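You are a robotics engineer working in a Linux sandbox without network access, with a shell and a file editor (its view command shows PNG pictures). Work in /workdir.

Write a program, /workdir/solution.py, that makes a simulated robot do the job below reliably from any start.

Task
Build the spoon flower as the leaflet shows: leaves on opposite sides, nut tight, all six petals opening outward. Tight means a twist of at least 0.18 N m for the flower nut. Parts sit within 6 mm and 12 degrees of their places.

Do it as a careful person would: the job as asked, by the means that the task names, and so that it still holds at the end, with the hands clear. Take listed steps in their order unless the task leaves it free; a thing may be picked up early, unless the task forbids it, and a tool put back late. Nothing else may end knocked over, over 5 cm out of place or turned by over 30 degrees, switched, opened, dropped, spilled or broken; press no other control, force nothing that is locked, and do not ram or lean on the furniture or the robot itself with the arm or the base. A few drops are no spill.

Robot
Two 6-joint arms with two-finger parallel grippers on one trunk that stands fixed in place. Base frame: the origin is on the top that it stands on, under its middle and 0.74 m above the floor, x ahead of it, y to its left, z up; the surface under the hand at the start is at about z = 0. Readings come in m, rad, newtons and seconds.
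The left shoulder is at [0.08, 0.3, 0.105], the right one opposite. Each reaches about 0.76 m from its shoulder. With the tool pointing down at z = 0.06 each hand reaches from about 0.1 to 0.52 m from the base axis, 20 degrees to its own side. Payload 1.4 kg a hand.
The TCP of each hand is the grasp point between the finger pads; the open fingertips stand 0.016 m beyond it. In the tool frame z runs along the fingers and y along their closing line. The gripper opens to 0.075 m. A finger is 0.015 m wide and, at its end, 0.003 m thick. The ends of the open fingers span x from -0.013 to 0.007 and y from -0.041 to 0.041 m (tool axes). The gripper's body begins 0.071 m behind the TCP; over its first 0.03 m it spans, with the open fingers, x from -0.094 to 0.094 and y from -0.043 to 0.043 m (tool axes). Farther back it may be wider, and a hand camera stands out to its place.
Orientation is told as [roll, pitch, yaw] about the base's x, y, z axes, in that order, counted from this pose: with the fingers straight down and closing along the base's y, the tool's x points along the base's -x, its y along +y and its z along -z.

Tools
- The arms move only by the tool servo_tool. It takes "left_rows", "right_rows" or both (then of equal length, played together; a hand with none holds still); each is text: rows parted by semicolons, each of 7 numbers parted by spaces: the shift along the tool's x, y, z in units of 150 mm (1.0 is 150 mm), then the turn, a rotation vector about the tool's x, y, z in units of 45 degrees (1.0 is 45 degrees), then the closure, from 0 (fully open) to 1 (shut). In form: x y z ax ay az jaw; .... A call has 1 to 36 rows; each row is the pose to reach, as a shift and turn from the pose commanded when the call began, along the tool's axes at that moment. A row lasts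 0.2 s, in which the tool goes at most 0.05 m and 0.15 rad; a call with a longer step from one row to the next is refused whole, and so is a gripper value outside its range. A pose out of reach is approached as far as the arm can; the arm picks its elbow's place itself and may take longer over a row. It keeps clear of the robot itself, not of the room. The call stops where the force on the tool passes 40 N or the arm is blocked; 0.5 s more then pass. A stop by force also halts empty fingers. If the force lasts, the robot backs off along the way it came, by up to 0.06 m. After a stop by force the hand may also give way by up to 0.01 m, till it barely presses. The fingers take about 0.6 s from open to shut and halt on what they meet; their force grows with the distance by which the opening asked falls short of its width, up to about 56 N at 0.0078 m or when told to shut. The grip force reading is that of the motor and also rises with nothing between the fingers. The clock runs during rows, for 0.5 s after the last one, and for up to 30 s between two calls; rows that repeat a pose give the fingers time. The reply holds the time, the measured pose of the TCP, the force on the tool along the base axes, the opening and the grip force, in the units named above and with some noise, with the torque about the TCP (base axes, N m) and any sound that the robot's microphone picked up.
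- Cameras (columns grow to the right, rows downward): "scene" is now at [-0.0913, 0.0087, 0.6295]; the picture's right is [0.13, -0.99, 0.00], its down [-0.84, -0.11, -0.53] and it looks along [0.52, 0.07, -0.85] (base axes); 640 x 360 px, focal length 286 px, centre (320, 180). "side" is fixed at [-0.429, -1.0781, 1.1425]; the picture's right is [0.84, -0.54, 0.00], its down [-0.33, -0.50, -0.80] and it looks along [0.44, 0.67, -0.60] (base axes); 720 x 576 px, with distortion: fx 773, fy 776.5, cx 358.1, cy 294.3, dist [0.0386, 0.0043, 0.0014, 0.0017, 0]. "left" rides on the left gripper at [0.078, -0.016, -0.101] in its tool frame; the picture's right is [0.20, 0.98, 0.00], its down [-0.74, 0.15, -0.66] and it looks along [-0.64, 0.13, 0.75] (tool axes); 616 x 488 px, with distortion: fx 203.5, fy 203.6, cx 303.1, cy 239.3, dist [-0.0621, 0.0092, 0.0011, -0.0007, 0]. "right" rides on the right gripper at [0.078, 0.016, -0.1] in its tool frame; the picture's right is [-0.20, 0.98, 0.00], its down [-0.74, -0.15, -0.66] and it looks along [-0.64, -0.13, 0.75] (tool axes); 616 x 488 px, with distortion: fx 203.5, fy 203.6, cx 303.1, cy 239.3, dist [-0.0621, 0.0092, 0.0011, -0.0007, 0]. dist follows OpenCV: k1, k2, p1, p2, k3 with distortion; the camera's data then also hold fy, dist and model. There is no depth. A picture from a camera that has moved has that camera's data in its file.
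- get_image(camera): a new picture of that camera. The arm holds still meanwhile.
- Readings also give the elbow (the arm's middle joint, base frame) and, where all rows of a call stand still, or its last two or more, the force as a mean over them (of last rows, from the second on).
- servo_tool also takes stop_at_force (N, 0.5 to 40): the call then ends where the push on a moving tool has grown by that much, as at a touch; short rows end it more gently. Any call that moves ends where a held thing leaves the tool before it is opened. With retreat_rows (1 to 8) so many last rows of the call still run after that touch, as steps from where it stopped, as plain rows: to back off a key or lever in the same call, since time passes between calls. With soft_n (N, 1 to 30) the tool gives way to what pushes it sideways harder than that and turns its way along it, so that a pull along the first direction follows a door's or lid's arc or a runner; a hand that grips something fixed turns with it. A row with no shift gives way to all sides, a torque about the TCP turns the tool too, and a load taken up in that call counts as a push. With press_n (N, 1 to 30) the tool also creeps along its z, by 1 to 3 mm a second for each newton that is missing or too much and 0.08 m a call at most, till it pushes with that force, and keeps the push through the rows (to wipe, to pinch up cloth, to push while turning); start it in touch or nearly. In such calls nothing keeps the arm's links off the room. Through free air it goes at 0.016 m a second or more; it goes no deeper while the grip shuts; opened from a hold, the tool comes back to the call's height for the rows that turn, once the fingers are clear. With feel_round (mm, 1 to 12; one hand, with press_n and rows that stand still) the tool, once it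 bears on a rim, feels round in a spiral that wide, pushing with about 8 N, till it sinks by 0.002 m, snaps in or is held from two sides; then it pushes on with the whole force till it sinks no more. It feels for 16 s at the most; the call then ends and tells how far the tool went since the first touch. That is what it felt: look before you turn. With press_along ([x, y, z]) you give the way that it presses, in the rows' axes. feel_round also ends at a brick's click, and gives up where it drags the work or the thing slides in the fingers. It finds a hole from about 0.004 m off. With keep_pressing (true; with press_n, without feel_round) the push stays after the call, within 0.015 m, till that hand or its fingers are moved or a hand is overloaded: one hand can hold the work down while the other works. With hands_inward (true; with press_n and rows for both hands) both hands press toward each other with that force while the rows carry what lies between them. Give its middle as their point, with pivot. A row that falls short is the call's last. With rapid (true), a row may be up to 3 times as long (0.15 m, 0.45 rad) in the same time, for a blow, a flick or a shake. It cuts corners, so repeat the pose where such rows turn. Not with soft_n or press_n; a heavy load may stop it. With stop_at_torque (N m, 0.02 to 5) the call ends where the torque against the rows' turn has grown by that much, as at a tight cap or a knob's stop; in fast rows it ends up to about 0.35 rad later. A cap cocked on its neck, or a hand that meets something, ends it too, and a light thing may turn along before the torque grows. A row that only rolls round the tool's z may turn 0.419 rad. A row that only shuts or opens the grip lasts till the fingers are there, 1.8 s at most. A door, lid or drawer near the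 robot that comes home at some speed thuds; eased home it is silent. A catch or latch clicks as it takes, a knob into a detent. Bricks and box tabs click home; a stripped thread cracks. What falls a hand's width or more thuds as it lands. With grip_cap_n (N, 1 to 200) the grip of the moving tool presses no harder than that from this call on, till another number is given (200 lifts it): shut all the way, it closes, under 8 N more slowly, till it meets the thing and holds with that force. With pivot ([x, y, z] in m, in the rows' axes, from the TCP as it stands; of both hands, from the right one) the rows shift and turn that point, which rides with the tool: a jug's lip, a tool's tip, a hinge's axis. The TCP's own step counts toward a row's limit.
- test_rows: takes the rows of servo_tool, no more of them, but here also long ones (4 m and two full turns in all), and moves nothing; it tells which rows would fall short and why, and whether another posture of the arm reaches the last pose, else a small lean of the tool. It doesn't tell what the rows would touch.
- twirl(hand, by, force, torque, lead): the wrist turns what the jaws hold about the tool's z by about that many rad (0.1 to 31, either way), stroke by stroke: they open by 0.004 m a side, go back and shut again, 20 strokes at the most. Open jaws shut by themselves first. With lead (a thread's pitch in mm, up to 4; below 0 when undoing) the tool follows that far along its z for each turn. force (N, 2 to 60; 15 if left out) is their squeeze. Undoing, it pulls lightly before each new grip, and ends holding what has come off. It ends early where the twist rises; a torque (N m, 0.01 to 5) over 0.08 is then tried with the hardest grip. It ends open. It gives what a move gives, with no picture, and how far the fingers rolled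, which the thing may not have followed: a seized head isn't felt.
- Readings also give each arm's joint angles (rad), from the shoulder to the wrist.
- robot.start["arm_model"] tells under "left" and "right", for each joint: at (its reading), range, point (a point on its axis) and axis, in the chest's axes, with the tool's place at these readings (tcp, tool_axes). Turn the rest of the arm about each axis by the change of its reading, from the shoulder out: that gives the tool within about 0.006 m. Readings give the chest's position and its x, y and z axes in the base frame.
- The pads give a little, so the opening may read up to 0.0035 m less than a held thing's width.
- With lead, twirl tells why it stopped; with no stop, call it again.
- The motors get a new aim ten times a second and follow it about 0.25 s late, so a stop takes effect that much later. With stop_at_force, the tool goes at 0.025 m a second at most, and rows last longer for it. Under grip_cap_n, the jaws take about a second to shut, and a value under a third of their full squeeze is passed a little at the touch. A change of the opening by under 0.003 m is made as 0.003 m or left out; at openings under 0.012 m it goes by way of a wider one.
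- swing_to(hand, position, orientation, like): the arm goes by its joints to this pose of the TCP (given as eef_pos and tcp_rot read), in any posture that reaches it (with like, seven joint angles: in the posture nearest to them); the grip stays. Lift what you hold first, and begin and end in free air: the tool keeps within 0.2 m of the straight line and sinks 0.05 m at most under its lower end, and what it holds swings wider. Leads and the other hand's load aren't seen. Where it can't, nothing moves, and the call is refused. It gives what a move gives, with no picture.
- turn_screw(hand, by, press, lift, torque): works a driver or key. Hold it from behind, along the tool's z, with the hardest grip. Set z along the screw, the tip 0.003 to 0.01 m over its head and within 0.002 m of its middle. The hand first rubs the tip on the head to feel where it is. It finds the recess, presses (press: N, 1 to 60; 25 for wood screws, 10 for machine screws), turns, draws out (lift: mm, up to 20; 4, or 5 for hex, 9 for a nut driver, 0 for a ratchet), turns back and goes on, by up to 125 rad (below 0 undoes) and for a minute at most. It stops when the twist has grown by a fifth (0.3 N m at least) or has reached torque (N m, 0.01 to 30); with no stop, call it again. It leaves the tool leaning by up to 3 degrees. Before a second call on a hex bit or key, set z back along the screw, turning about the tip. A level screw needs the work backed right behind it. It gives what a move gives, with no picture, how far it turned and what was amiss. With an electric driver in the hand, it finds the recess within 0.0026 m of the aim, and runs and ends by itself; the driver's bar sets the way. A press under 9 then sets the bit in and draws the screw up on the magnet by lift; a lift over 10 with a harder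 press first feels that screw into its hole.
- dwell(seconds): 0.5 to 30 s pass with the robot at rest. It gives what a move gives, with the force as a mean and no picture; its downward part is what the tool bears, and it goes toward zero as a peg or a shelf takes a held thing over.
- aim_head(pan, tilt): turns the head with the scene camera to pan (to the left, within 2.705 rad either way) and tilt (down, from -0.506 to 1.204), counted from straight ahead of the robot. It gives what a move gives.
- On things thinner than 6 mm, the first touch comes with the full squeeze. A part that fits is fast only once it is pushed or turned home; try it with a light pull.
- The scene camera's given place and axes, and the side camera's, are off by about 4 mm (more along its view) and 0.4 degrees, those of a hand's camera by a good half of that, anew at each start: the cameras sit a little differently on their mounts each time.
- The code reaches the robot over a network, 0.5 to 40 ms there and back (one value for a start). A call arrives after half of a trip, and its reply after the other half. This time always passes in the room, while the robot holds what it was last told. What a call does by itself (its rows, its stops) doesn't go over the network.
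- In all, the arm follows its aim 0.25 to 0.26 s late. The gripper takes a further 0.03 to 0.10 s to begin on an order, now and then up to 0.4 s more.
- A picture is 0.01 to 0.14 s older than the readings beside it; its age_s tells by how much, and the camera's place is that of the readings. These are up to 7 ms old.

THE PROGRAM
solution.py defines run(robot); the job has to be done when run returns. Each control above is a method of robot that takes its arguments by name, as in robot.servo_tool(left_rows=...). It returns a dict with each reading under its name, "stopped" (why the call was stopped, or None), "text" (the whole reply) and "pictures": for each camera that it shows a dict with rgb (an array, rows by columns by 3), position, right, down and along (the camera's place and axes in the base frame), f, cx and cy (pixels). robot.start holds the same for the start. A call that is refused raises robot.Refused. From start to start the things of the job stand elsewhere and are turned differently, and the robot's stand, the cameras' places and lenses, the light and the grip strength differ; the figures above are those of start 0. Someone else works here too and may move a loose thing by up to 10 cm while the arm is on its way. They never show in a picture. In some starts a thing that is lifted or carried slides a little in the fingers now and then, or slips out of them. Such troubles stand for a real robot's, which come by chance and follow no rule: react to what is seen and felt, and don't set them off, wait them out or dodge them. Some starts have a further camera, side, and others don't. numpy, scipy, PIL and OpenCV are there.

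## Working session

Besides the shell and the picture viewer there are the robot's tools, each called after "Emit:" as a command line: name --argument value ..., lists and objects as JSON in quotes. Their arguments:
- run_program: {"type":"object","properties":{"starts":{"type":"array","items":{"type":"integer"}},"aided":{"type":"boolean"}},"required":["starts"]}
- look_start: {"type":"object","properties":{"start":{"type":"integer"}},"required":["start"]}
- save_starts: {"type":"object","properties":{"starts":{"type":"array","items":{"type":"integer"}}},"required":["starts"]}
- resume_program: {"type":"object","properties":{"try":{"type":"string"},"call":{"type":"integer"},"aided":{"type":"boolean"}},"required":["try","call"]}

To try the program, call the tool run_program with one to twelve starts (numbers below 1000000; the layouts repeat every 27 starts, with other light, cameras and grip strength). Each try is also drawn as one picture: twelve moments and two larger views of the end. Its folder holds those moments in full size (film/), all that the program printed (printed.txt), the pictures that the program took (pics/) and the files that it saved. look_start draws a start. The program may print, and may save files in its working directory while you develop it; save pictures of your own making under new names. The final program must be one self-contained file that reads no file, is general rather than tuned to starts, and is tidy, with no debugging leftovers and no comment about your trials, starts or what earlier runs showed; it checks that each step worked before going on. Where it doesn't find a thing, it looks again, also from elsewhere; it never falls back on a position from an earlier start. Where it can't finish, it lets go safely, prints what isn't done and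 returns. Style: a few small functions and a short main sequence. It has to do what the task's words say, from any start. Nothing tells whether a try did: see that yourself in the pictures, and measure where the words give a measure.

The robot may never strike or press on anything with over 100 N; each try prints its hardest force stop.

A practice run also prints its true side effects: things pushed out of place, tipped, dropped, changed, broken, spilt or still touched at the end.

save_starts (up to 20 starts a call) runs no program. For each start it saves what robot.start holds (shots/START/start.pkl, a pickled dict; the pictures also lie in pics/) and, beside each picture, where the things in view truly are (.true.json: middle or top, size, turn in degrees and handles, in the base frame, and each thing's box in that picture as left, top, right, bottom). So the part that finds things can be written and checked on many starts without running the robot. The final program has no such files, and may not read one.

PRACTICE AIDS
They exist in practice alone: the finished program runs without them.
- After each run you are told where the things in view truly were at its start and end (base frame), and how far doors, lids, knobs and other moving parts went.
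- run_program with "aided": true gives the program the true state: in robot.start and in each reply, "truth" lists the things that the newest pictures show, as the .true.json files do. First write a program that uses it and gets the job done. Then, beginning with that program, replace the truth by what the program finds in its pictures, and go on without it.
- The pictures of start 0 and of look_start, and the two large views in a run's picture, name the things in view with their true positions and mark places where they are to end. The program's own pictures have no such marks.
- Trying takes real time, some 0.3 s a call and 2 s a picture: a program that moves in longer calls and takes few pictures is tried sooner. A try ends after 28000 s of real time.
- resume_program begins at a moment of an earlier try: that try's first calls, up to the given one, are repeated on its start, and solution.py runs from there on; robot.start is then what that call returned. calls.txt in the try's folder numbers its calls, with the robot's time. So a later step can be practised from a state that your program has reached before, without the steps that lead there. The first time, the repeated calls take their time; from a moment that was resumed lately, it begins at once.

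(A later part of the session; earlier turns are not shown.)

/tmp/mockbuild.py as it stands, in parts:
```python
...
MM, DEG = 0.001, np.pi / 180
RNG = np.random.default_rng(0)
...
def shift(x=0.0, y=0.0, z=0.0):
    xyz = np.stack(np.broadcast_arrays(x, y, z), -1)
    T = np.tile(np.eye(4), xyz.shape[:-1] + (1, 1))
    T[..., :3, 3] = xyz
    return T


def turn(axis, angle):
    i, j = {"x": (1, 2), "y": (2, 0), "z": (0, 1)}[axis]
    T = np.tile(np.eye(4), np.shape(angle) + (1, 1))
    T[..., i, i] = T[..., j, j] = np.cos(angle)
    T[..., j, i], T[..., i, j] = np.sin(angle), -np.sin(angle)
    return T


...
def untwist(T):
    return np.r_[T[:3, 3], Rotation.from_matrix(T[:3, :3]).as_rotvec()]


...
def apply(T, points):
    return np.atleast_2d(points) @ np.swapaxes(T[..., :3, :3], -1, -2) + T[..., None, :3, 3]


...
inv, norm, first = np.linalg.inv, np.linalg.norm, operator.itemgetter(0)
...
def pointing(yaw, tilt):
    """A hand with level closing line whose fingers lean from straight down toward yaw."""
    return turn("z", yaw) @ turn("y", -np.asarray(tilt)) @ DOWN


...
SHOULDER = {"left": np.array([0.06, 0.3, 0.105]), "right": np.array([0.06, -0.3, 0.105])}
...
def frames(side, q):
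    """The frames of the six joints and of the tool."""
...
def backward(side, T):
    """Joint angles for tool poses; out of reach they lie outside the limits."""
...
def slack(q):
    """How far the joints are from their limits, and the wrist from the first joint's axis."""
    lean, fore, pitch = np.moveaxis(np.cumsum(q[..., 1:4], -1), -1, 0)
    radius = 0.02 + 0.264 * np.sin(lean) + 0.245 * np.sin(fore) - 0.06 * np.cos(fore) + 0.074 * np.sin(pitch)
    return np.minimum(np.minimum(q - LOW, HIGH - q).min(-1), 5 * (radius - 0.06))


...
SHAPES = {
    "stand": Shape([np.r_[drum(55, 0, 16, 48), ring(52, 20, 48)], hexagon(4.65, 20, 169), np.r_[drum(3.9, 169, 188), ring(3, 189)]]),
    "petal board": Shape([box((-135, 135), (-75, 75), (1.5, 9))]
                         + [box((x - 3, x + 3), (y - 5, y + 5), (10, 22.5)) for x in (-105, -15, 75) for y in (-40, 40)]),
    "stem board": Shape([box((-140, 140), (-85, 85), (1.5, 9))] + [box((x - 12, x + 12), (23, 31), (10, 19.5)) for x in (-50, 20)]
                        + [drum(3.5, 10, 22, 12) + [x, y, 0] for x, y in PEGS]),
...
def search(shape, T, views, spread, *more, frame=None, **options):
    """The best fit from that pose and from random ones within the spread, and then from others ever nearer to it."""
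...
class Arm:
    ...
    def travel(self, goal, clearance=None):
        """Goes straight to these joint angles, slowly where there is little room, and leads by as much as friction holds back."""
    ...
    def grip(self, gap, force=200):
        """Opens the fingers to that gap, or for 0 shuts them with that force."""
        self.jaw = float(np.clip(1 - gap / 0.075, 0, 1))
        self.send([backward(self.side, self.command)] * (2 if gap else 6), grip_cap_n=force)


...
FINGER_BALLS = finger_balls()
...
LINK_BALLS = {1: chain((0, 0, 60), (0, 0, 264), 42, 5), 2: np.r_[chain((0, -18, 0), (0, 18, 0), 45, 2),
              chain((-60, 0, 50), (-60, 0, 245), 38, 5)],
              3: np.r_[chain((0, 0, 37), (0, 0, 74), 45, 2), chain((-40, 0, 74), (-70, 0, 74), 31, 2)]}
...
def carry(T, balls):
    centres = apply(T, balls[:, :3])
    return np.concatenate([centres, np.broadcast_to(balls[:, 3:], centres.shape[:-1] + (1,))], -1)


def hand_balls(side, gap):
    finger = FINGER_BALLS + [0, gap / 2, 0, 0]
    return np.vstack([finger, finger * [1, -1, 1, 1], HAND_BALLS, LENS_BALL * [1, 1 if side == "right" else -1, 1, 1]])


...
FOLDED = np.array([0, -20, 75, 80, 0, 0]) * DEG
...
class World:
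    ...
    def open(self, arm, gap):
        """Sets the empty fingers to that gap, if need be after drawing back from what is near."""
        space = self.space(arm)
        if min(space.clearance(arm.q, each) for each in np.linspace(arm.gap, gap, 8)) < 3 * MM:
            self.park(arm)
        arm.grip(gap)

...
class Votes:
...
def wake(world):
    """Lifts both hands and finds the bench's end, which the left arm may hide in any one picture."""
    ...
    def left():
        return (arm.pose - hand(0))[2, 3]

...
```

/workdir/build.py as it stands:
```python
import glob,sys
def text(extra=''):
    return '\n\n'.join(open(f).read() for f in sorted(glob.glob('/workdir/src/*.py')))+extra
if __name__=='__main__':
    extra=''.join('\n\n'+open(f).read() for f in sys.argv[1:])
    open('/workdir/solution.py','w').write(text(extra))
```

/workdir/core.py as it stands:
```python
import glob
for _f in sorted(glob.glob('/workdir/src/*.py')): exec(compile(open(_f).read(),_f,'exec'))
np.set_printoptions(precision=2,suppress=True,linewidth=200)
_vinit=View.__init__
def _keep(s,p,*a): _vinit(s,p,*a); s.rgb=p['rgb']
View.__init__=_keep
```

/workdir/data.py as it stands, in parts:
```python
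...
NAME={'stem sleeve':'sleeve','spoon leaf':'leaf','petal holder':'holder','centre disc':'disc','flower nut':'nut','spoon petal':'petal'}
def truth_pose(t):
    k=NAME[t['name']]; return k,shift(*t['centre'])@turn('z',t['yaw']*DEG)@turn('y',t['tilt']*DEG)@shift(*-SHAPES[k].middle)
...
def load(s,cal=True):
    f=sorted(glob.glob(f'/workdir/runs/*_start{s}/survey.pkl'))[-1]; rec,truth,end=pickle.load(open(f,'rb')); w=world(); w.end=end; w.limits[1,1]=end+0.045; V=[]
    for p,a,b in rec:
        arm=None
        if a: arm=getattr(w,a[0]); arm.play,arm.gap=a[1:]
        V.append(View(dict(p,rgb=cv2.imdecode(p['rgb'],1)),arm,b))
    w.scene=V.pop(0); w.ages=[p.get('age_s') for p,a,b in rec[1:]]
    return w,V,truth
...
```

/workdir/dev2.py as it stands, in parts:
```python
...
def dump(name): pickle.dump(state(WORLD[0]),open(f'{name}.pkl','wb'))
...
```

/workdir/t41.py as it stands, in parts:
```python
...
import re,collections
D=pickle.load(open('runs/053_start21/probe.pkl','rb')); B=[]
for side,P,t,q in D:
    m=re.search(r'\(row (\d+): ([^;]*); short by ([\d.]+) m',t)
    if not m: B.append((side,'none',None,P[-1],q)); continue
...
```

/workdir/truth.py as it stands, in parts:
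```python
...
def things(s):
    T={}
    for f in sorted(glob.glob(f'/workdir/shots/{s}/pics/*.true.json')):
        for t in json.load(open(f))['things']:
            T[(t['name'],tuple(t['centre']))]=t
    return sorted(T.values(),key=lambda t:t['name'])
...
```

```bash
cd /workdir; export OMP_NUM_THREADS=1; cat > t42.py <<'EOF'
from t41 import *
from scipy.optimize import least_squares
T=np.array([b[2] for b in B if b[0]=='left' and b[2] is not None]); F=frames('left',backward('left',T))
def seg(P,a,b):
    d=b-a; t=np.clip(((P-a)*d).sum(-1)/(d*d).sum(-1),0,1); return norm(P-a-t[...,None]*d,axis=-1)
def parts(x,K):
    balls=x[:4*K].reshape(K,4); P=apply(T,balls[:,:3]*MM)/MM; top,ru,dx,ry=x[4*K:]
    base=seg(P,np.array([60,300,0.]),np.array([60,300,top]))-50-balls[:,3]
    L=apply(inv(F[1]),P*MM)/MM
    up=seg(L,np.array([0,0,dx]),np.array([0,0,264.]))-ru-balls[:,3]
    return np.stack([base,up],-1)
def res(x,K): return parts(x,K).min((1,2))
for K in 2,3,4,6:
  best=None
  for t in range(14):
    x=np.r_[np.c_[RNG.uniform(-100,100,K),RNG.uniform(-45,45,K),RNG.uniform(-130,-20,K),RNG.uniform(20,50,K)].ravel(),100,35,20,0]
    lo=np.r_[np.tile([-130,-70,-170,-30],K),30,0,-20,-1]; hi=np.r_[np.tile([130,70,20,90],K),160,70,100,1]
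    s=least_squares(res,x,args=(K,),loss='soft_l1',f_scale=2,max_nfev=80,bounds=(lo,hi))
    if best is None or s.cost<best.cost: best=s
  r=res(best.x,K); p=parts(best.x,K).reshape(len(T),-1).argmin(1)
  print(K,np.percentile(r,[0,5,25,50,75,95,100]).round(1),best.x[4*K:]); print(np.c_[best.x[:4*K].reshape(K,4),np.bincount(p,minlength=2*K).reshape(K,2)].round())
EOF
timeout 500 python3 t42.py
```

```text
2 [-20.2 -12.4  -3.3   0.2   3.2  13.9  23. ] [65.39 70.   93.8   0.  ]
[[ -34.   -1. -144.   90.    1.  203.]
 [  70.  -17. -170.   19.    0.   55.]]
3 [-19.9 -12.4  -3.    0.    2.8  12.7  21.2] [ 30.04  69.98 100.     0.  ]
[[ -31.   -8. -148.   87.    0.   90.]
 [  64.  -15. -170.   26.    0.   63.]
 [ -28.   21. -148.   73.    0.  106.]]
4 [-20.7  -8.6  -2.5  -0.1   2.6  14.4  29.9] [91.17 69.99 65.86  0.  ]
[[  70.  -15. -161.   16.    0.   69.]
 [   4.   62.  -55.   20.   41.    9.]
 [ -43.   21. -126.   55.    0.   49.]
 [ -27.  -15. -123.   63.    1.   90.]]
6 [-16.7  -5.2  -1.8  -0.1   1.8  18.7  37.5] [83.51 33.45  4.87  0.99]
[[ -56.   29.  -67.   54.   11.   12.]
 [ -12.  -70. -115.   21.    0.   17.]
 [  -4.   53.  -64.   30.   34.   50.]
 [  -7.  -46.  -62.   38.   11.   43.]
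 [ -54.  -40.  -75.   42.    2.   14.]
 [  84.  -18. -116.   31.   10.   55.]]
```

```bash
cd /workdir; export OMP_NUM_THREADS=1; cat > t43.py <<'EOF'
from t41 import *
T=np.array([b[2] for b in B if b[0]=='left' and b[2] is not None]); q=backward('left',T); F=frames('left',q)
print(np.percentile(q/DEG,[0,5,25,50,75,95,100],axis=0).round())
def seg(P,a,b):
    d=b-a; t=np.clip(((P-a)*d).sum(-1)/(d*d).sum(-1),0,1); return norm(P-a-t[...,None]*d,axis=-1)
H=carry(T,hand_balls('left',0.0375)); n=2*len(FINGER_BALLS)
G={'fing':H[:,:n],'palm':H[:,n:n+12],'wrist':H[:,n+12:n+14],'stick':H[:,n+14:n+18],'lens':H[:,-1:],'j4':carry(F[3],LINK_BALLS[3])}
base=np.array([[.06,.3,0],[.06,.3,.105]]); C={}
for k,b in G.items():
    C[k+'-base']=(seg(b[...,:3],*base)-b[...,3]).min(1)/MM
    C[k+'-up']=(seg(apply(inv(F[1]),b[...,:3]),np.array([0,0,0.0]),np.array([0,0,.264]))-b[...,3]).min(1)/MM
for k,v in C.items(): print(k,np.percentile(v,[0,2,5,10,25,50,75,100]).round())
im=np.full((900,1500,3),255,np.uint8)
keys=list(C)
for j,k in enumerate(keys):
    ox,oy=(j%4)*370,(j//4)*300; cv2.putText(im,k,(ox+5,oy+15),0,.5,0); cv2.rectangle(im,(ox,oy),(ox+360,oy+290),(200,200,200))
    for v in range(0,200,50): cv2.line(im,(ox,oy+280-int(v*1.4)),(ox+360,oy+280-int(v*1.4)),(220,220,220))
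    for a,v in zip(q[:,5]/DEG,C[k]): cv2.circle(im,(int(ox+180+a*1.4),int(oy+280-v*1.4)),2,(0,0,255),-1)
cv2.imwrite('v/a.png',im)
EOF
timeout 500 python3 t43.py
```

```text
[[ -97.  -57.  133.   37.  -48. -111.]
 [ -77.  -46.  136.   48.  -30.  -96.]
 [ -36.  -35.  142.   56.  -10.  -60.]
 [  -5.  -29.  145.   62.    0.   -7.]
 [  30.  -22.  149.   67.   12.   53.]
 [  70.  -10.  154.   71.   37.   96.]
 [ 100.   -3.  161.   76.   54.  107.]]
fing-base [ 55.  69.  74.  81.  89.  93. 107. 171.]
fing-up [ 46.  51.  55.  64.  71.  75.  91. 153.]
palm-base [ 58.  65.  69.  75.  82.  88. 102. 163.]
palm-up [ 39.  47.  53.  55.  62.  69.  82. 143.]
wrist-base [ 74.  88.  93. 100. 109. 119. 132. 180.]
wrist-up [ 57.  71.  77.  83.  91. 102. 113. 161.]
stick-base [ 46.  52.  63.  74.  91. 117. 134. 169.]
stick-up [ 32.  39.  43.  53.  69.  98. 116. 151.]
lens-base [ 41.  49.  52.  55.  69. 104. 153. 225.]
lens-up [ 22.  31.  34.  36.  52.  87. 139. 210.]
j4-base [ 66.  83.  95. 105. 116. 129. 142. 185.]
j4-up [ 51.  67.  80.  89.  99. 110. 120. 157.]
```

View /workdir/v/a.png

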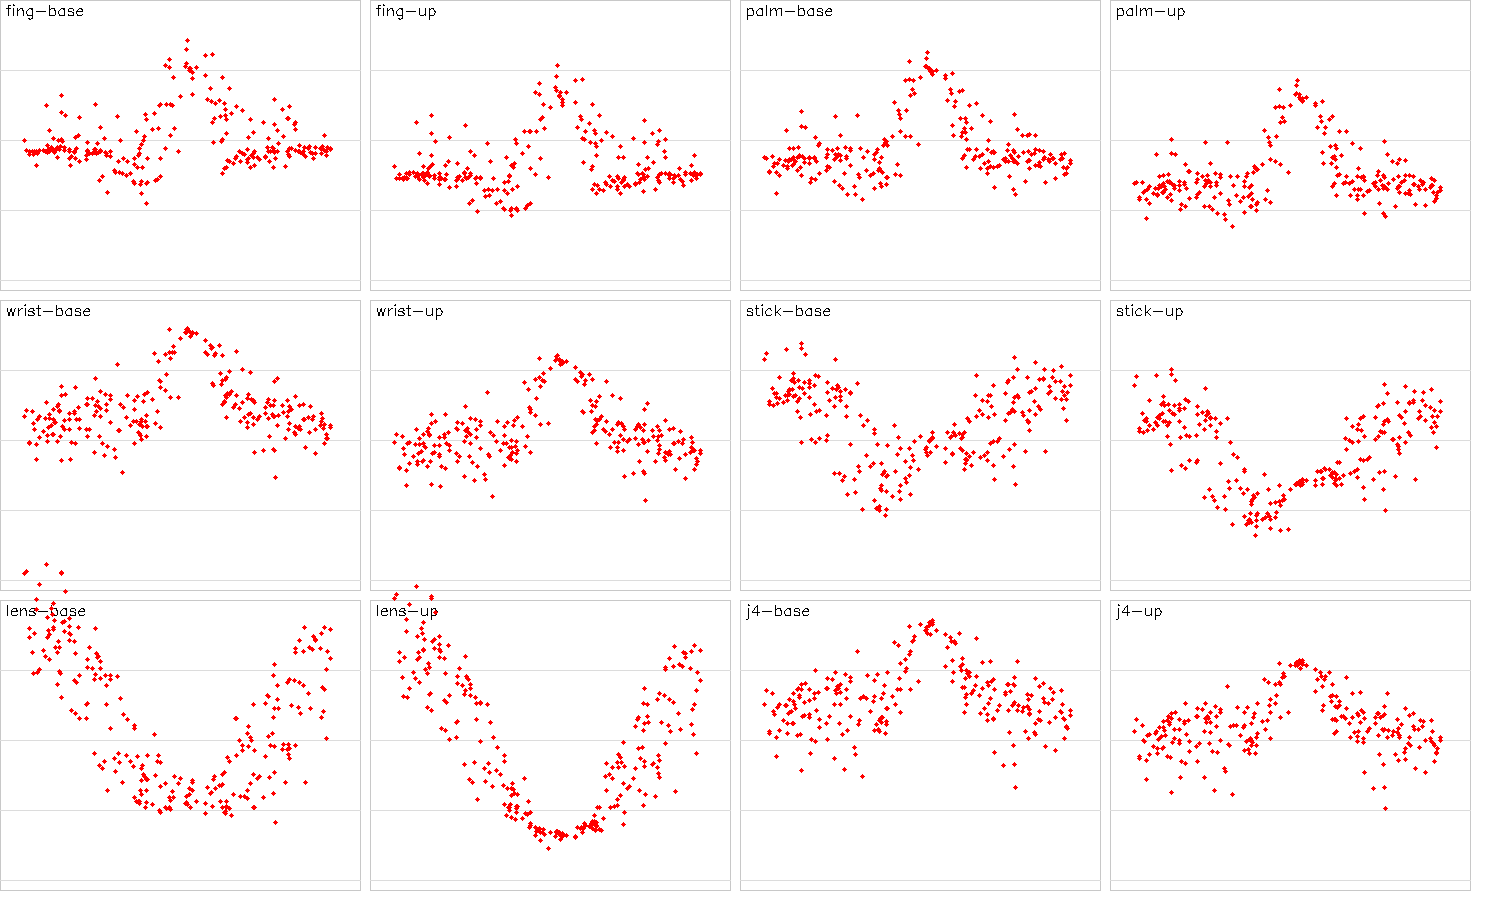

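```bash
cd /workdir; export OMP_NUM_THREADS=1; cat > x3.py <<'EOF'
def run(robot):
    w=World(robot); wake(w); out=[]
    for a in w.arms: a.travel(FOLDED+[0,0.3,0,0,0,0]); a.grip(0.028)
    def test(a,poses):
        rows=[np.r_[untwist(T)/np.repeat([0.15,np.pi/4],3),a.jaw] for T in inv(a.command)@poses]
        try: r=robot.test_rows(**{a.side+'_rows':'; '.join(' '.join(f'{x:.5f}' for x in row) for row in rows)})
        except robot.Refused as e: return 'refused '+str(e)
        return r['text'] if isinstance(r,dict) else r
    for a,n in ((w.left,500),(w.right,200)):
        if a is w.right: w.left.travel(FOLDED+[0.45,0,0,0,0,0])
        k=0
        while k<n:
            az=RNG.uniform(-1.1,1.1) if a is w.left else RNG.uniform(-1.2,-0.2); z=RNG.uniform(0.015,0.07)
            yaw=az+RNG.uniform(-np.pi,np.pi); tilt=RNG.uniform(-35,55)*DEG; roll=RNG.normal(0,0.2)*(k%2)
            r=np.linspace(0.2,0.04,33); P=shift(0.06+r*np.cos(az),0.3+r*np.sin(az),z)@pointing(yaw,tilt)@turn('x',roll)
            s=slack(backward(a.side,P))
            if s[:22].min()<0.05: continue
            P=np.r_[[shift(z=0.03)@P[0]],P]; k+=1; t=test(a,P); out.append((a.side,P,t,[x.q for x in w.arms]))
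    pickle.dump(out,open('probe.pkl','wb'))
EOF
python3 build.py dev2.py x3.py
```

```text
(no output)
```

Emit:
run_program --starts '[21]' --aided true

```text
start 21: the program ran to its end; ended at 48 s after 715 calls; force stops 0; side effects: none; picture: runs/054_start21/film.png
truly, at the start (base frame, m): stem sleeve middle [0.237, 0.402, 0.018], turned 137.0 degrees; stem sleeve middle [0.461, 0.267, 0.028], turned -21.0 degrees; stem sleeve middle [0.123, 0.258, 0.018], turned -127.0 degrees; spoon leaf middle [0.346, 0.058, 0.012], turned 150.0 degrees; spoon leaf middle [0.282, 0.179, 0.022], turned 79.0 degrees; petal holder middle [0.488, 0.085, 0.009], turned -176.0 degrees; centre disc middle [0.232, 0.267, 0.013], turned -11.0 degrees; spoon petal middle [0.174, 0.59, 0.003], turned 21.0 degrees; spoon petal middle [0.119, 0.493, 0.003], turned -168.0 degrees; spoon petal middle [0.495, 0.559, 0.013], turned -74.0 degrees; spoon petal middle [0.168, 0.393, 0.003], turned 31.0 degrees; spoon petal middle [0.104, 0.636, 0.003], turned 90.0 degrees; spoon petal middle [0.466, 0.421, 0.003], turned -157.0 degrees; flower nut middle [0.327, 0.482, 0.013], turned -103.0 degrees; guard nut middle [0.368, -0.278, 0.108], turned -90.0 degrees; roller guard middle [0.368, -0.23, 0.106], turned -90.0 degrees
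truly, at the end (base frame, m): stem sleeve middle [0.237, 0.402, 0.018], turned 137.0 degrees; stem sleeve middle [0.461, 0.267, 0.028], turned -21.0 degrees; stem sleeve middle [0.123, 0.258, 0.018], turned -127.0 degrees; spoon leaf middle [0.346, 0.058, 0.012], turned 150.0 degrees; spoon leaf middle [0.282, 0.179, 0.022], turned 79.0 degrees; petal holder middle [0.488, 0.085, 0.009], turned -176.0 degrees; centre disc middle [0.232, 0.267, 0.013], turned -11.0 degrees; spoon petal middle [0.174, 0.59, 0.003], turned 21.0 degrees; spoon petal middle [0.119, 0.493, 0.003], turned -168.0 degrees; spoon petal middle [0.495, 0.559, 0.013], turned -74.0 degrees; spoon petal middle [0.168, 0.393, 0.003], turned 31.0 degrees; spoon petal middle [0.104, 0.636, 0.003], turned 90.0 degrees; spoon petal middle [0.466, 0.421, 0.003], turned -157.0 degrees; flower nut middle [0.327, 0.482, 0.013], turned -103.0 degrees; guard nut middle [0.368, -0.278, 0.108], turned -90.0 degrees; roller guard middle [0.368, -0.23, 0.106], turned -90.0 degrees
```

```bash
cd /workdir; export OMP_NUM_THREADS=1; sed -i 's/053_start21/054_start21/' t41.py; sed -i 's/0.0375/0.028/' t43.py; python3 t41.py; python3 t43.py
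```

```text
Counter({('left', "the arm would meet the robot's body"): 482, ('right', "the arm would meet the robot's body"): 108, ('right', 'the arm would meet the other arm'): 82, ('left', 'early joint 4 at its end (1 is at the shoulder)'): 9, ('right', 'early joint 6 at its end (1 is at the shoulder)'): 7, ('left', 'early joint 6 at its end (1 is at the shoulder)'): 6, ('left', "early the arm would meet the robot's body"): 3, ('right', "early the arm would meet the robot's body"): 2, ('right', 'early joint 4 at its end (1 is at the shoulder)'): 1})
left the arm would meet the robot's body 482 [-54.46 -46.52 -35.2  -21.6   15.01  54.33  72.14] radius [ 60.  85. 100. 110. 130. 200.]
right the arm would meet the robot's body 108 [-53.44 -39.96 -13.78   8.95  28.88  47.19  61.53] radius [ 75.  85. 105. 115. 125. 188.]
right the arm would meet the other arm 82 [-50.94 -45.62 -33.68 -12.61   7.42  20.5   28.45] radius [ 75.    83.1   95.   107.   118.75 145.  ]
60 35 az 6 [ 32.   1. 142.  71.   7. -10.] robot's body -4
65 23 az 6 [ 29. -12. 147.  65.   5. -14.] robot's body -16
65 39 az 6 [ 38.   1. 141.  72.   7. -20.] robot's body -10
65 21 az -27 [ -6.   5. 142.  67.   6.  -9.] robot's body 5
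70 39 az 32 [ 51.  -9. 142.  70.   5. -12.] robot's body -4
75 51 az -4 [-23.  -7. 139.  75.   1.  37.] robot's body -8
75 55 az -18 [ -0. -18. 141.  73.   4. -15.] robot's body -6
75 27 az 7 [ 20.   7. 138.  69.   4.  -6.] robot's body 20
75 53 az 38 [ 61.   1. 136.  76.   7. -11.] robot's body 10
79 19 az -14 [-47.  -7. 146.  65.  -5.  42.] robot's body -27
80 20 az -52 [-33.   9. 138.  67.   7. -10.] robot's body 19
80 59 az 20 [ 52.  -6. 138.  76.   9. -23.] robot's body -5
80 17 az -23 [ 20.  -9. 149.  62.  12. -27.] robot's body -28
80 35 az 27 [ 40. -16. 144.  66.   3. -13.] robot's body -4
80 25 az 37 [ 53.   6. 138.  68.   5.  -8.] robot's body 20
80 69 az 34 [ 42. -26. 139.  75.  -2. -24.] robot's body -6
83 59 az -21 [  7. -20. 141.  73.  11. -11.] robot's body -8
83 37 az -31 [ 13.  -2. 143.  69.  14. -23.] robot's body -18
83 49 az -36 [-12. -25. 144.  69.   9. -11.] robot's body -13
83 68 az -32 [ -2. -10. 137.  78.   8. -25.] robot's body -2
84 70 az 39 [ 13. -15. 137.  77.  -6.  26.] robot's body -4
84 33 az 9 [ 26. -28. 148.  64.   4. -17.] robot's body -20
84 21 az 26 [ 38.   7. 137.  67.   4.  -6.] robot's body 27
85 35 az -8 [ 31. -11. 145.  68.  11. -27.] robot's body -22
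85 49 az -14 [  5. -30. 145.  68.   6. -14.] robot's body -16
[[ -94.  -50.  130.   38.  -43. -112.]
 [ -73.  -43.  133.   51.  -27.  -96.]
 [ -32.  -34.  140.   60.  -10.  -47.]
 [   1.  -26.  145.   66.    1.   -4.]
 [  31.  -13.  149.   71.   10.   37.]
 [  72.    3.  155.   77.   28.   90.]
 [ 100.   11.  164.   82.   39.  112.]]
fing-base [ 39.  58.  65.  69.  73.  77.  94. 173.]
fing-up [ 48.  50.  52.  53.  56.  63.  87. 153.]
palm-base [ 39.  56.  58.  61.  67.  77. 108. 159.]
palm-up [ 35.  38.  40.  42.  48.  59.  89. 139.]
wrist-base [ 62.  76.  82.  88.  99. 113. 140. 181.]
wrist-up [ 43.  58.  64.  70.  82.  95. 122. 160.]
stick-base [ 50.  59.  68.  79.  93. 107. 118. 161.]
stick-up [ 31.  38.  43.  50.  64.  78.  96. 142.]
lens-base [ 44.  50.  52.  56.  72.  98. 136. 218.]
lens-up [ 21.  25.  28.  32.  37.  72. 121. 199.]
j4-base [ 58.  81.  88.  96. 110. 127. 151. 186.]
j4-up [ 39.  65.  71.  80.  92. 106. 127. 157.]
```

View /workdir/v/a.png

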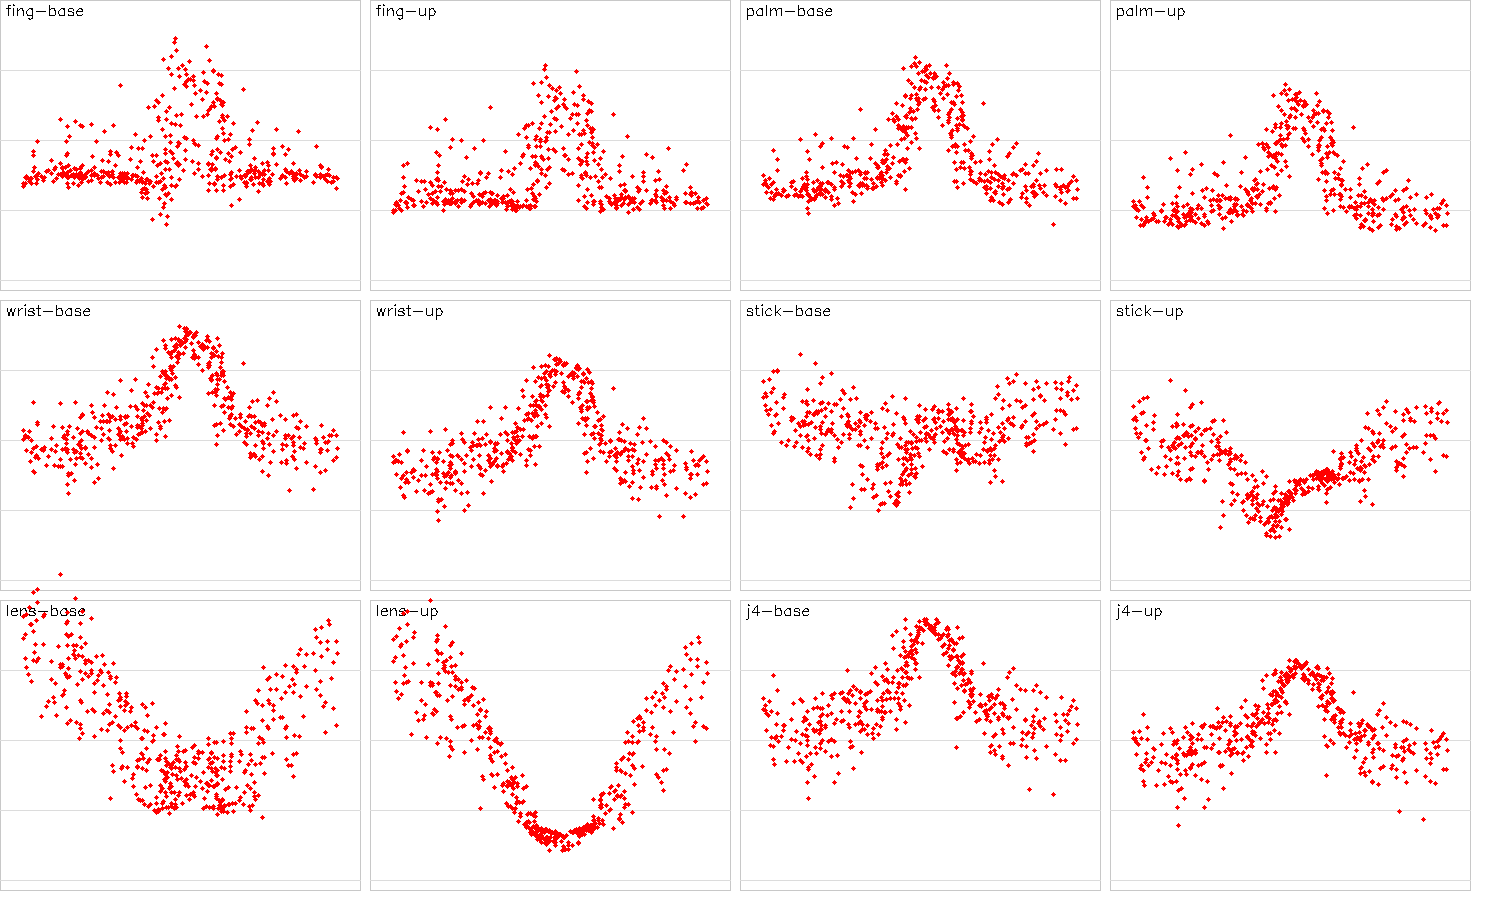

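```bash
cd /workdir; export OMP_NUM_THREADS=1; cat > t44.py <<'EOF'
from t43 import *
m=np.min([C['fing-up']-55,C['lens-up']-35,C['palm-up']-42],0)
print(np.percentile(m,[0,5,25,50,75,90,95,100]).round())
for i in np.argsort(-m)[:24]: print(round(m[i]),(q[i]/DEG).round(),'tcp',(T[i,:3,3]/MM).round(),'elbow',(F[2][i,:3,3]/MM).round(),{k:round(C[k][i]) for k in ('fing-base','palm-base','lens-base','j4-base','j4-up')})
EOF
python3 t44.py | tail -25
```

```text
[-14.  -7.  -2.   0.   3.  11.  18.  54.]
54 [-66. -26. 150.  41. -30. -43.] tcp [181. 167.  22.] elbow [ 22. 386. 343.] {'fing-base': 139, 'palm-base': 122, 'lens-base': 100, 'j4-base': 135, 'j4-up': 117}
49 [ 84.  -2. 148.  54.  29. -75.] tcp [189. 408.  15.] elbow [ 61. 313. 369.] {'fing-base': 113, 'palm-base': 104, 'lens-base': 201, 'j4-base': 130, 'j4-up': 109}
44 [ 78.  -8. 148.  55.  30. -86.] tcp [205. 406.  28.] elbow [ 57. 285. 367.] {'fing-base': 115, 'palm-base': 100, 'lens-base': 218, 'j4-base': 129, 'j4-up': 108}
42 [100.  -1. 145.  57.  26. -47.] tcp [141. 419.  21.] elbow [ 57. 316. 369.] {'fing-base': 110, 'palm-base': 101, 'lens-base': 154, 'j4-base': 138, 'j4-up': 116}
41 [-93.  -7. 147.  55. -23.  55.] tcp [152. 183.  18.] elbow [ 61. 310. 367.] {'fing-base': 113, 'palm-base': 101, 'lens-base': 126, 'j4-base': 132, 'j4-up': 111}
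40 [ 88.  -5. 146.  61.  28. -63.] tcp [178. 401.  38.] elbow [ 60. 296. 368.] {'fing-base': 111, 'palm-base': 101, 'lens-base': 187, 'j4-base': 132, 'j4-up': 110}
37 [ 79. -10. 148.  59.  31. -69.] tcp [200. 387.  42.] elbow [ 55. 272. 365.] {'fing-base': 110, 'palm-base': 98, 'lens-base': 192, 'j4-base': 122, 'j4-up': 102}
36 [ 81.  -9. 141.  59.   8. -32.] tcp [123. 406.  21.] elbow [ 57. 281. 366.] {'fing-base': 104, 'palm-base': 108, 'lens-base': 109, 'j4-base': 151, 'j4-up': 128}
36 [ 80. -18. 155.  48.  35. -80.] tcp [210. 400.  33.] elbow [ 49. 240. 356.] {'fing-base': 110, 'palm-base': 91, 'lens-base': 191, 'j4-base': 103, 'j4-up': 84}
35 [-84. -15. 143.  64.  -9.  69.] tcp [139. 190.  33.] elbow [ 55. 347. 360.] {'fing-base': 107, 'palm-base': 98, 'lens-base': 147, 'j4-base': 139, 'j4-up': 116}
34 [ 98. -10. 147.  57.  19. -54.] tcp [133. 419.  20.] elbow [ 64. 273. 365.] {'fing-base': 106, 'palm-base': 95, 'lens-base': 154, 'j4-base': 130, 'j4-up': 109}
34 [ 97. -20. 148.  59.  20. -71.] tcp [142. 431.  39.] elbow [ 68. 230. 353.] {'fing-base': 110, 'palm-base': 95, 'lens-base': 183, 'j4-base': 123, 'j4-up': 103}
33 [ 85.   6. 134.  72.  13. -20.] tcp [121. 391.  43.] elbow [ 64. 347. 368.] {'fing-base': 89, 'palm-base': 119, 'lens-base': 126, 'j4-base': 175, 'j4-up': 142}
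32 [ 78.  10. 134.  66.  10. -17.] tcp [123. 390.  19.] elbow [ 74. 366. 365.] {'fing-base': 89, 'palm-base': 126, 'lens-base': 109, 'j4-base': 177, 'j4-up': 146}
30 [ 72.   3. 137.  66.  10. -19.] tcp [129. 379.  27.] elbow [ 70. 330. 369.] {'fing-base': 85, 'palm-base': 114, 'lens-base': 103, 'j4-base': 165, 'j4-up': 137}
29 [-60. -25. 151.  55. -12.  85.] tcp [194. 221.  20.] elbow [ 15. 379. 345.] {'fing-base': 106, 'palm-base': 91, 'lens-base': 161, 'j4-base': 112, 'j4-up': 94}
24 [-77. -31. 151.  55. -27. -79.] tcp [128. 173.  18.] elbow [ 33. 412. 332.] {'fing-base': 103, 'palm-base': 86, 'lens-base': 146, 'j4-base': 111, 'j4-up': 94}
24 [  71.  -24.  148.   60.    2. -102.] tcp [151. 418.  19.] elbow [ 31. 218. 347.] {'fing-base': 99, 'palm-base': 86, 'lens-base': 207, 'j4-base': 119, 'j4-up': 100}
24 [-73.  -3. 146.  60. -18.  37.] tcp [159. 245.  18.] elbow [ 62. 295. 369.] {'fing-base': 88, 'palm-base': 87, 'lens-base': 88, 'j4-base': 131, 'j4-up': 109}
24 [ 78. -15. 150.  58.  23. -59.] tcp [179. 374.  28.] elbow [ 50. 253. 360.] {'fing-base': 99, 'palm-base': 84, 'lens-base': 160, 'j4-base': 114, 'j4-up': 95}
23 [ 87. -10. 141.  65.  12. -35.] tcp [124. 396.  37.] elbow [ 59. 274. 365.] {'fing-base': 94, 'palm-base': 97, 'lens-base': 123, 'j4-base': 147, 'j4-up': 123}
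23 [-94.  -1. 138.  66. -17.  31.] tcp [121. 191.  36.] elbow [ 59. 285. 369.] {'fing-base': 104, 'palm-base': 111, 'lens-base': 99, 'j4-base': 161, 'j4-up': 134}
22 [-86. -17. 144.  58. -11.  36.] tcp [124. 187.  30.] elbow [ 56. 356. 358.] {'fing-base': 104, 'palm-base': 99, 'lens-base': 77, 'j4-base': 141, 'j4-up': 120}
19 [-56. -22. 153.  56. -25.  73.] tcp [208. 274.  30.] elbow [ 15. 367. 349.] {'fing-base': 95, 'palm-base': 79, 'lens-base': 145, 'j4-base': 100, 'j4-up': 82}
```

```bash
cd /workdir; export OMP_NUM_THREADS=1; cat > t44.py <<'EOF'
from t41 import *
from scipy.optimize import least_squares
def seg(P,a,b):
    d=b-a; t=np.clip(((P-a)*d).sum(-1)/(d*d).sum(-1),0,1); return norm(P-a-t[...,None]*d,axis=-1)
T=np.array([b[2] for b in B if b[0]=='left' and b[2] is not None]); q=backward('left',T); F=frames('left',q)
H=carry(T,hand_balls('left',0.028))/MM; n=2*len(FINGER_BALLS); U=apply(inv(F[1]),H[...,:3]*MM)/MM
grp=np.repeat(range(5),[n,12,2,4,1]); P=H[...,:3]-[60,300,0]
def parts(x):
    r=H[...,3]+np.r_[0,x[:4]][grp]
    up=seg(U,np.array([0,0,x[4]]),np.array([0,0,264.]))-x[5]-r
    d=abs(P-[x[9],0,0])-x[6:9]; box=norm(d.clip(0),axis=-1)+d.max(-1).clip(max=0)-r-x[10]
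    post=seg(P,np.zeros(3),np.array([0,0,x[11]]))-x[12]-r
    return np.stack([up,box,post],-1)
best=None
for t in range(12):
    x=np.r_[-10,-10,-10,-15,0,52,40,100,20,0,15,80,50]+RNG.normal(0,8,13)*(t>0)
    s=least_squares(lambda x:parts(x).min((1,2)),x,loss='soft_l1',f_scale=2,max_nfev=40)
    if best is None or s.cost<best.cost: best=s
p=parts(best.x); r=p.min((1,2)); print(best.x.round(),np.percentile(r,[0,1,5,25,50,75,95,99,100]).round(1)); k=p.reshape(len(p),-1).argmin(1)
print(collections.Counter(zip(grp[k//3].tolist(),(k%3).tolist())))
EOF
timeout 550 python3 t44.py | tail -25
```

```text
[ -15. -657.  -11.  -17.   -9.   51.   89.  196.  147.   51.  -92.   87.   24.] [-12.3 -11.1  -6.4  -1.9   0.    1.8   5.4  10.2  36.5]
Counter({(0, 0): 174, (4, 0): 138, (0, 1): 99, (1, 0): 50, (3, 0): 19, (4, 1): 1, (1, 1): 1})
```

```bash
cd /workdir; export OMP_NUM_THREADS=1; cat truth.py | head -20; cat > t45.py <<'EOF'
from data import *
from truth import things
for s in range(27):
    out=[]
    S=glob.glob(f'runs/05[02]_start*/survey0.pkl'); T=list(things(s))
    for f in S:
        if int(f.split('start')[1].split('/')[0])%27==s: T+=pickle.load(open(f,'rb'))['truth']
    seen=[]
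    for t in T:
        if t['name'] in NAME and all(norm(np.subtract(t['centre'],c))>0.006 for c in seen):
            seen.append(t['centre']); k,P=truth_pose(t); pts=apply(P,SHAPES[k].skin)
            for sh in SHOULDER.values():
                d=norm((abs(pts[:,:2]-sh[:2])-[0.04,0.1]).clip(0),axis=1).min()
                if d<0.04: out.append(f"{k} {np.round(np.array(t['centre'])/MM)} d={d/MM:.0f} tilt {t['tilt']}")
            if norm(pts[:,:2],axis=1).min()<0.09: out.append(f"{k} by pole {np.round(np.array(t['centre'])/MM)}")
    print(s,len(seen),'; '.join(out))
EOF
python3 t45.py
```

```text
import json,glob,sys
def things(s):
    T={}
    for f in sorted(glob.glob(f'/workdir/shots/{s}/pics/*.true.json')):
        for t in json.load(open(f))['things']:
            T[(t['name'],tuple(t['centre']))]=t
    return sorted(T.values(),key=lambda t:t['name'])
if __name__=='__main__':
  for s in sys.argv[1:]:
    print('--',s)
    for t in things(s):
        print('  %-13s'%t['name'],t['centre'],'yaw',t['yaw'],'tilt',t['tilt'],{k:v for k,v in t.items() if k not in('name','centre','yaw','tilt','box','size','foot_top_z')} or '')
0 14 leaf [145. 128.  12.] d=33 tilt 20; petal [152. 245.   3.] d=12 tilt 58
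1 14 
2 14 petal [182. 355.   3.] d=38 tilt 58; petal [107. 435.   3.] d=0 tilt 58
3 14 petal [177. 338.   3.] d=34 tilt 58
4 14 disc [150. 205.   4.] d=35 tilt 0
5 14 leaf [  32. -143.   12.] d=5 tilt 20; petal [ 45. 196.  49.] d=0 tilt 1
6 14 petal [ 73. 149.   3.] d=21 tilt 58
7 14 
8 14 petal [138. 426.   3.] d=15 tilt 58
9 14 
10 14 
11 14 leaf [144. 386.  12.] d=2 tilt 20
12 14 petal by pole [96. 45.  3.]; petal [140. 365.   3.] d=12 tilt 58
13 14 
14 14 
15 14 
16 14 petal [145. 189.   3.] d=25 tilt 58
17 14 
18 14 
19 14 nut [103. 172.  13.] d=16 tilt 0; leaf [ 184. -235.   12.] d=38 tilt 20; leaf [ 139. -131.   12.] d=30 tilt 20
20 14 
21 14 petal [168. 393.   3.] d=29 tilt 58; sleeve [123. 258.  18.] d=15 tilt 0
22 14 nut [134. 384.  13.] d=22 tilt 0
23 14 sleeve [ 131. -164.   18.] d=40 tilt 0
24 14 petal [124. 186.   8.] d=8 tilt 130
25 14 
26 14 
```

```bash
cd /workdir; export OMP_NUM_THREADS=1; cat > x3.py <<'EOF'
def run(robot):
    w=World(robot); wake(w); out=[]
    for a in w.arms: a.travel(FOLDED+[0,0.3,0,0,0,0]); a.grip(0.028)
    def test(a,poses):
        rows=[np.r_[untwist(T)/np.repeat([0.15,np.pi/4],3),a.jaw] for T in inv(a.command)@poses]
        try: r=robot.test_rows(**{a.side+'_rows':'; '.join(' '.join(f'{x:.5f}' for x in row) for row in rows)})
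        except robot.Refused as e: return 'refused '+str(e)
        return r['text'] if isinstance(r,dict) else r
    for a,n,box in ((w.left,200,([0.0,0.15],[0.15,0.26])),(w.left,100,([0.0,0.35],[0.15,0.45])),(w.right,250,([0.0,0.15],[0.15,0.28])),(w.right,150,([-0.05,-0.12],[0.14,0.12]))):
        if a is w.right: w.left.travel(FOLDED+[0.45,0,0,0,0,0])
        k=0
        while k<n:
            x,y=RNG.uniform(*box); yaw=RNG.uniform(-np.pi,np.pi); tilt=RNG.uniform(-35,50)*DEG; roll=RNG.normal(0,0.2)*(k%2)
            z=np.linspace(0.13,-0.03,33); P=shift(x,y,z)@pointing(yaw,tilt)@turn('x',roll)
            s=slack(backward(a.side,P))
            if s[:26].min()<0.05: continue
            P=np.r_[[shift(0.03,0,0.0)@P[0]],P]; k+=1; t=test(a,P); out.append((a.side,P,t,[x.q for x in w.arms]))
    pickle.dump(out,open('probe.pkl','wb'))
EOF
python3 build.py dev2.py x3.py
```

```text
(no output)
```

Emit:
run_program --starts '[5]' --aided true

```text
start 5: the program ran to its end; ended at 45 s after 715 calls; force stops 0; side effects: none; picture: runs/055_start5/film.png
truly, at the start (base frame, m): stem sleeve middle [0.391, 0.005, 0.018], turned 129.0 degrees; stem sleeve middle [0.465, -0.168, 0.028], turned -35.0 degrees; stem sleeve middle [0.45, -0.246, 0.018], turned -89.0 degrees; spoon leaf middle [0.032, -0.143, 0.012], turned -78.0 degrees; spoon leaf middle [0.224, -0.27, 0.012], turned -177.0 degrees; petal holder middle [0.132, 0.017, 0.009], turned 83.0 degrees; centre disc middle [0.175, -0.134, 0.01], turned -61.0 degrees; spoon petal middle [0.365, 0.153, 0.011], turned 43.0 degrees; spoon petal middle [0.28, 0.209, 0.013], turned 133.0 degrees; spoon petal middle [0.103, 0.108, 0.003], turned 72.0 degrees; spoon petal middle [0.441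, 0.085, 0.003], turned 89.0 degrees; spoon petal middle [0.26, 0.276, 0.013], turned -137.0 degrees; spoon petal middle [0.045, 0.196, 0.049], turned -175.0 degrees; flower nut middle [0.454, 0.031, 0.013], turned 98.0 degrees; petal board middle [0.335, 0.232, 0.012], turned -91.0 degrees; spool nut middle [0.33, -0.45, 0.098], turned -90.0 degrees
truly, at the end (base frame, m): stem sleeve middle [0.391, 0.005, 0.018], turned 129.0 degrees; stem sleeve middle [0.465, -0.168, 0.028], turned -35.0 degrees; stem sleeve middle [0.45, -0.246, 0.018], turned -89.0 degrees; spoon leaf middle [0.032, -0.143, 0.012], turned -78.0 degrees; spoon leaf middle [0.224, -0.27, 0.012], turned -177.0 degrees; petal holder middle [0.132, 0.017, 0.009], turned 83.0 degrees; centre disc middle [0.175, -0.134, 0.01], turned -61.0 degrees; spoon petal middle [0.365, 0.153, 0.011], turned 43.0 degrees; spoon petal middle [0.28, 0.209, 0.013], turned 133.0 degrees; spoon petal middle [0.103, 0.108, 0.003], turned 72.0 degrees; spoon petal middle [0.441, 0.085, 0.003], turned 89.0 degrees; spoon petal middle [0.26, 0.276, 0.013], turned -137.0 degrees; spoon petal middle [0.045, 0.196, 0.049], turned -175.0 degrees; flower nut middle [0.454, 0.031, 0.013], turned 98.0 degrees; spool nut middle [0.33, -0.45, 0.098], turned -90.0 degrees; wire spool middle [0.33, -0.45, 0.068], turned -90.0 degrees
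```

```bash
cd /workdir; export OMP_NUM_THREADS=1; cat > t46.py <<'EOF'
from data import *
import re,collections
B=[]
for f in '054_start21','055_start5':
  for side,P,t,q in pickle.load(open(f'runs/{f}/probe.pkl','rb')):
    m=re.search(r'\(row (\d+): ([^;]*); short by ([\d.]+) m',t)
    r=int(m[1]) if m else 35
    if r<=2: B.append((f,side,'early '+m[2],None,None,q,P[r-1])); continue
    if not m or 'meet' not in m[2]: B.append((f,side,'free',None,P[1:r-1],q,None)); continue
    s=min(float(m[3]),0.005)/0.005; T=P[r-1].copy(); T[:3,3]+=s*(P[r-2]-P[r-1])[:3,3]
    B.append((f,side,m[2],T,P[1:r-1],q,P[r-1]))
if __name__=='__main__':
    for k,v in collections.Counter(b[:3] for b in B).items(): print(k,v)
    im=np.full((900,1400,3),255,np.uint8)
    for b in B:
        if b[0]=='055_start5' and (b[3] is not None or b[2]=='free'):
            T=b[3] if b[3] is not None else b[4][-1]; tip=apply(T,[0,0,0.016])[0]/MM
            cv2.putText(im,f'{tip[2]:.0f}' if b[3] is not None else 'o',(int(1080-tip[1]*2.3),int(650-tip[0]*3.8)),0,0.33,(0,0,200) if b[1]=='left' else (200,0,0))
    cv2.rectangle(im,(int(1080-400*2.3),int(650-100*3.8)),(int(1080-200*2.3),int(650-20*3.8)),(0,150,0))
    cv2.imwrite('v/a.png',im)
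EOF
python3 t46.py
```

```text
('054_start21', 'left', "the arm would meet the robot's body") 482
('054_start21', 'left', 'early joint 4 at its end (1 is at the shoulder)') 9
('054_start21', 'left', 'early joint 6 at its end (1 is at the shoulder)') 6
('054_start21', 'left', "early the arm would meet the robot's body") 3
('054_start21', 'right', "the arm would meet the robot's body") 108
('054_start21', 'right', 'the arm would meet the other arm') 82
('054_start21', 'right', 'early joint 6 at its end (1 is at the shoulder)') 7
('054_start21', 'right', "early the arm would meet the robot's body") 2
('054_start21', 'right', 'early joint 4 at its end (1 is at the shoulder)') 1
('055_start5', 'left', "the arm would meet the robot's body") 182
('055_start5', 'left', "early the arm would meet the robot's body") 24
('055_start5', 'left', 'early joint 4 at its end (1 is at the shoulder)') 43
('055_start5', 'left', 'free') 46
('055_start5', 'left', 'early joint 6 at its end (1 is at the shoulder)') 5
('055_start5', 'right', 'early the arm would meet the other arm') 93
('055_start5', 'right', 'the arm would meet the other arm') 11
('055_start5', 'right', "the arm would meet the robot's body") 125
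('055_start5', 'right', 'free') 67
('055_start5', 'right', 'early joint 6 at its end (1 is at the shoulder)') 20
('055_start5', 'right', "early the arm would meet the robot's body") 45
('055_start5', 'right', 'early joint 4 at its end (1 is at the shoulder)') 36
('055_start5', 'right', 'early joint 4, 6 at its end (1 is at the shoulder)') 3
```

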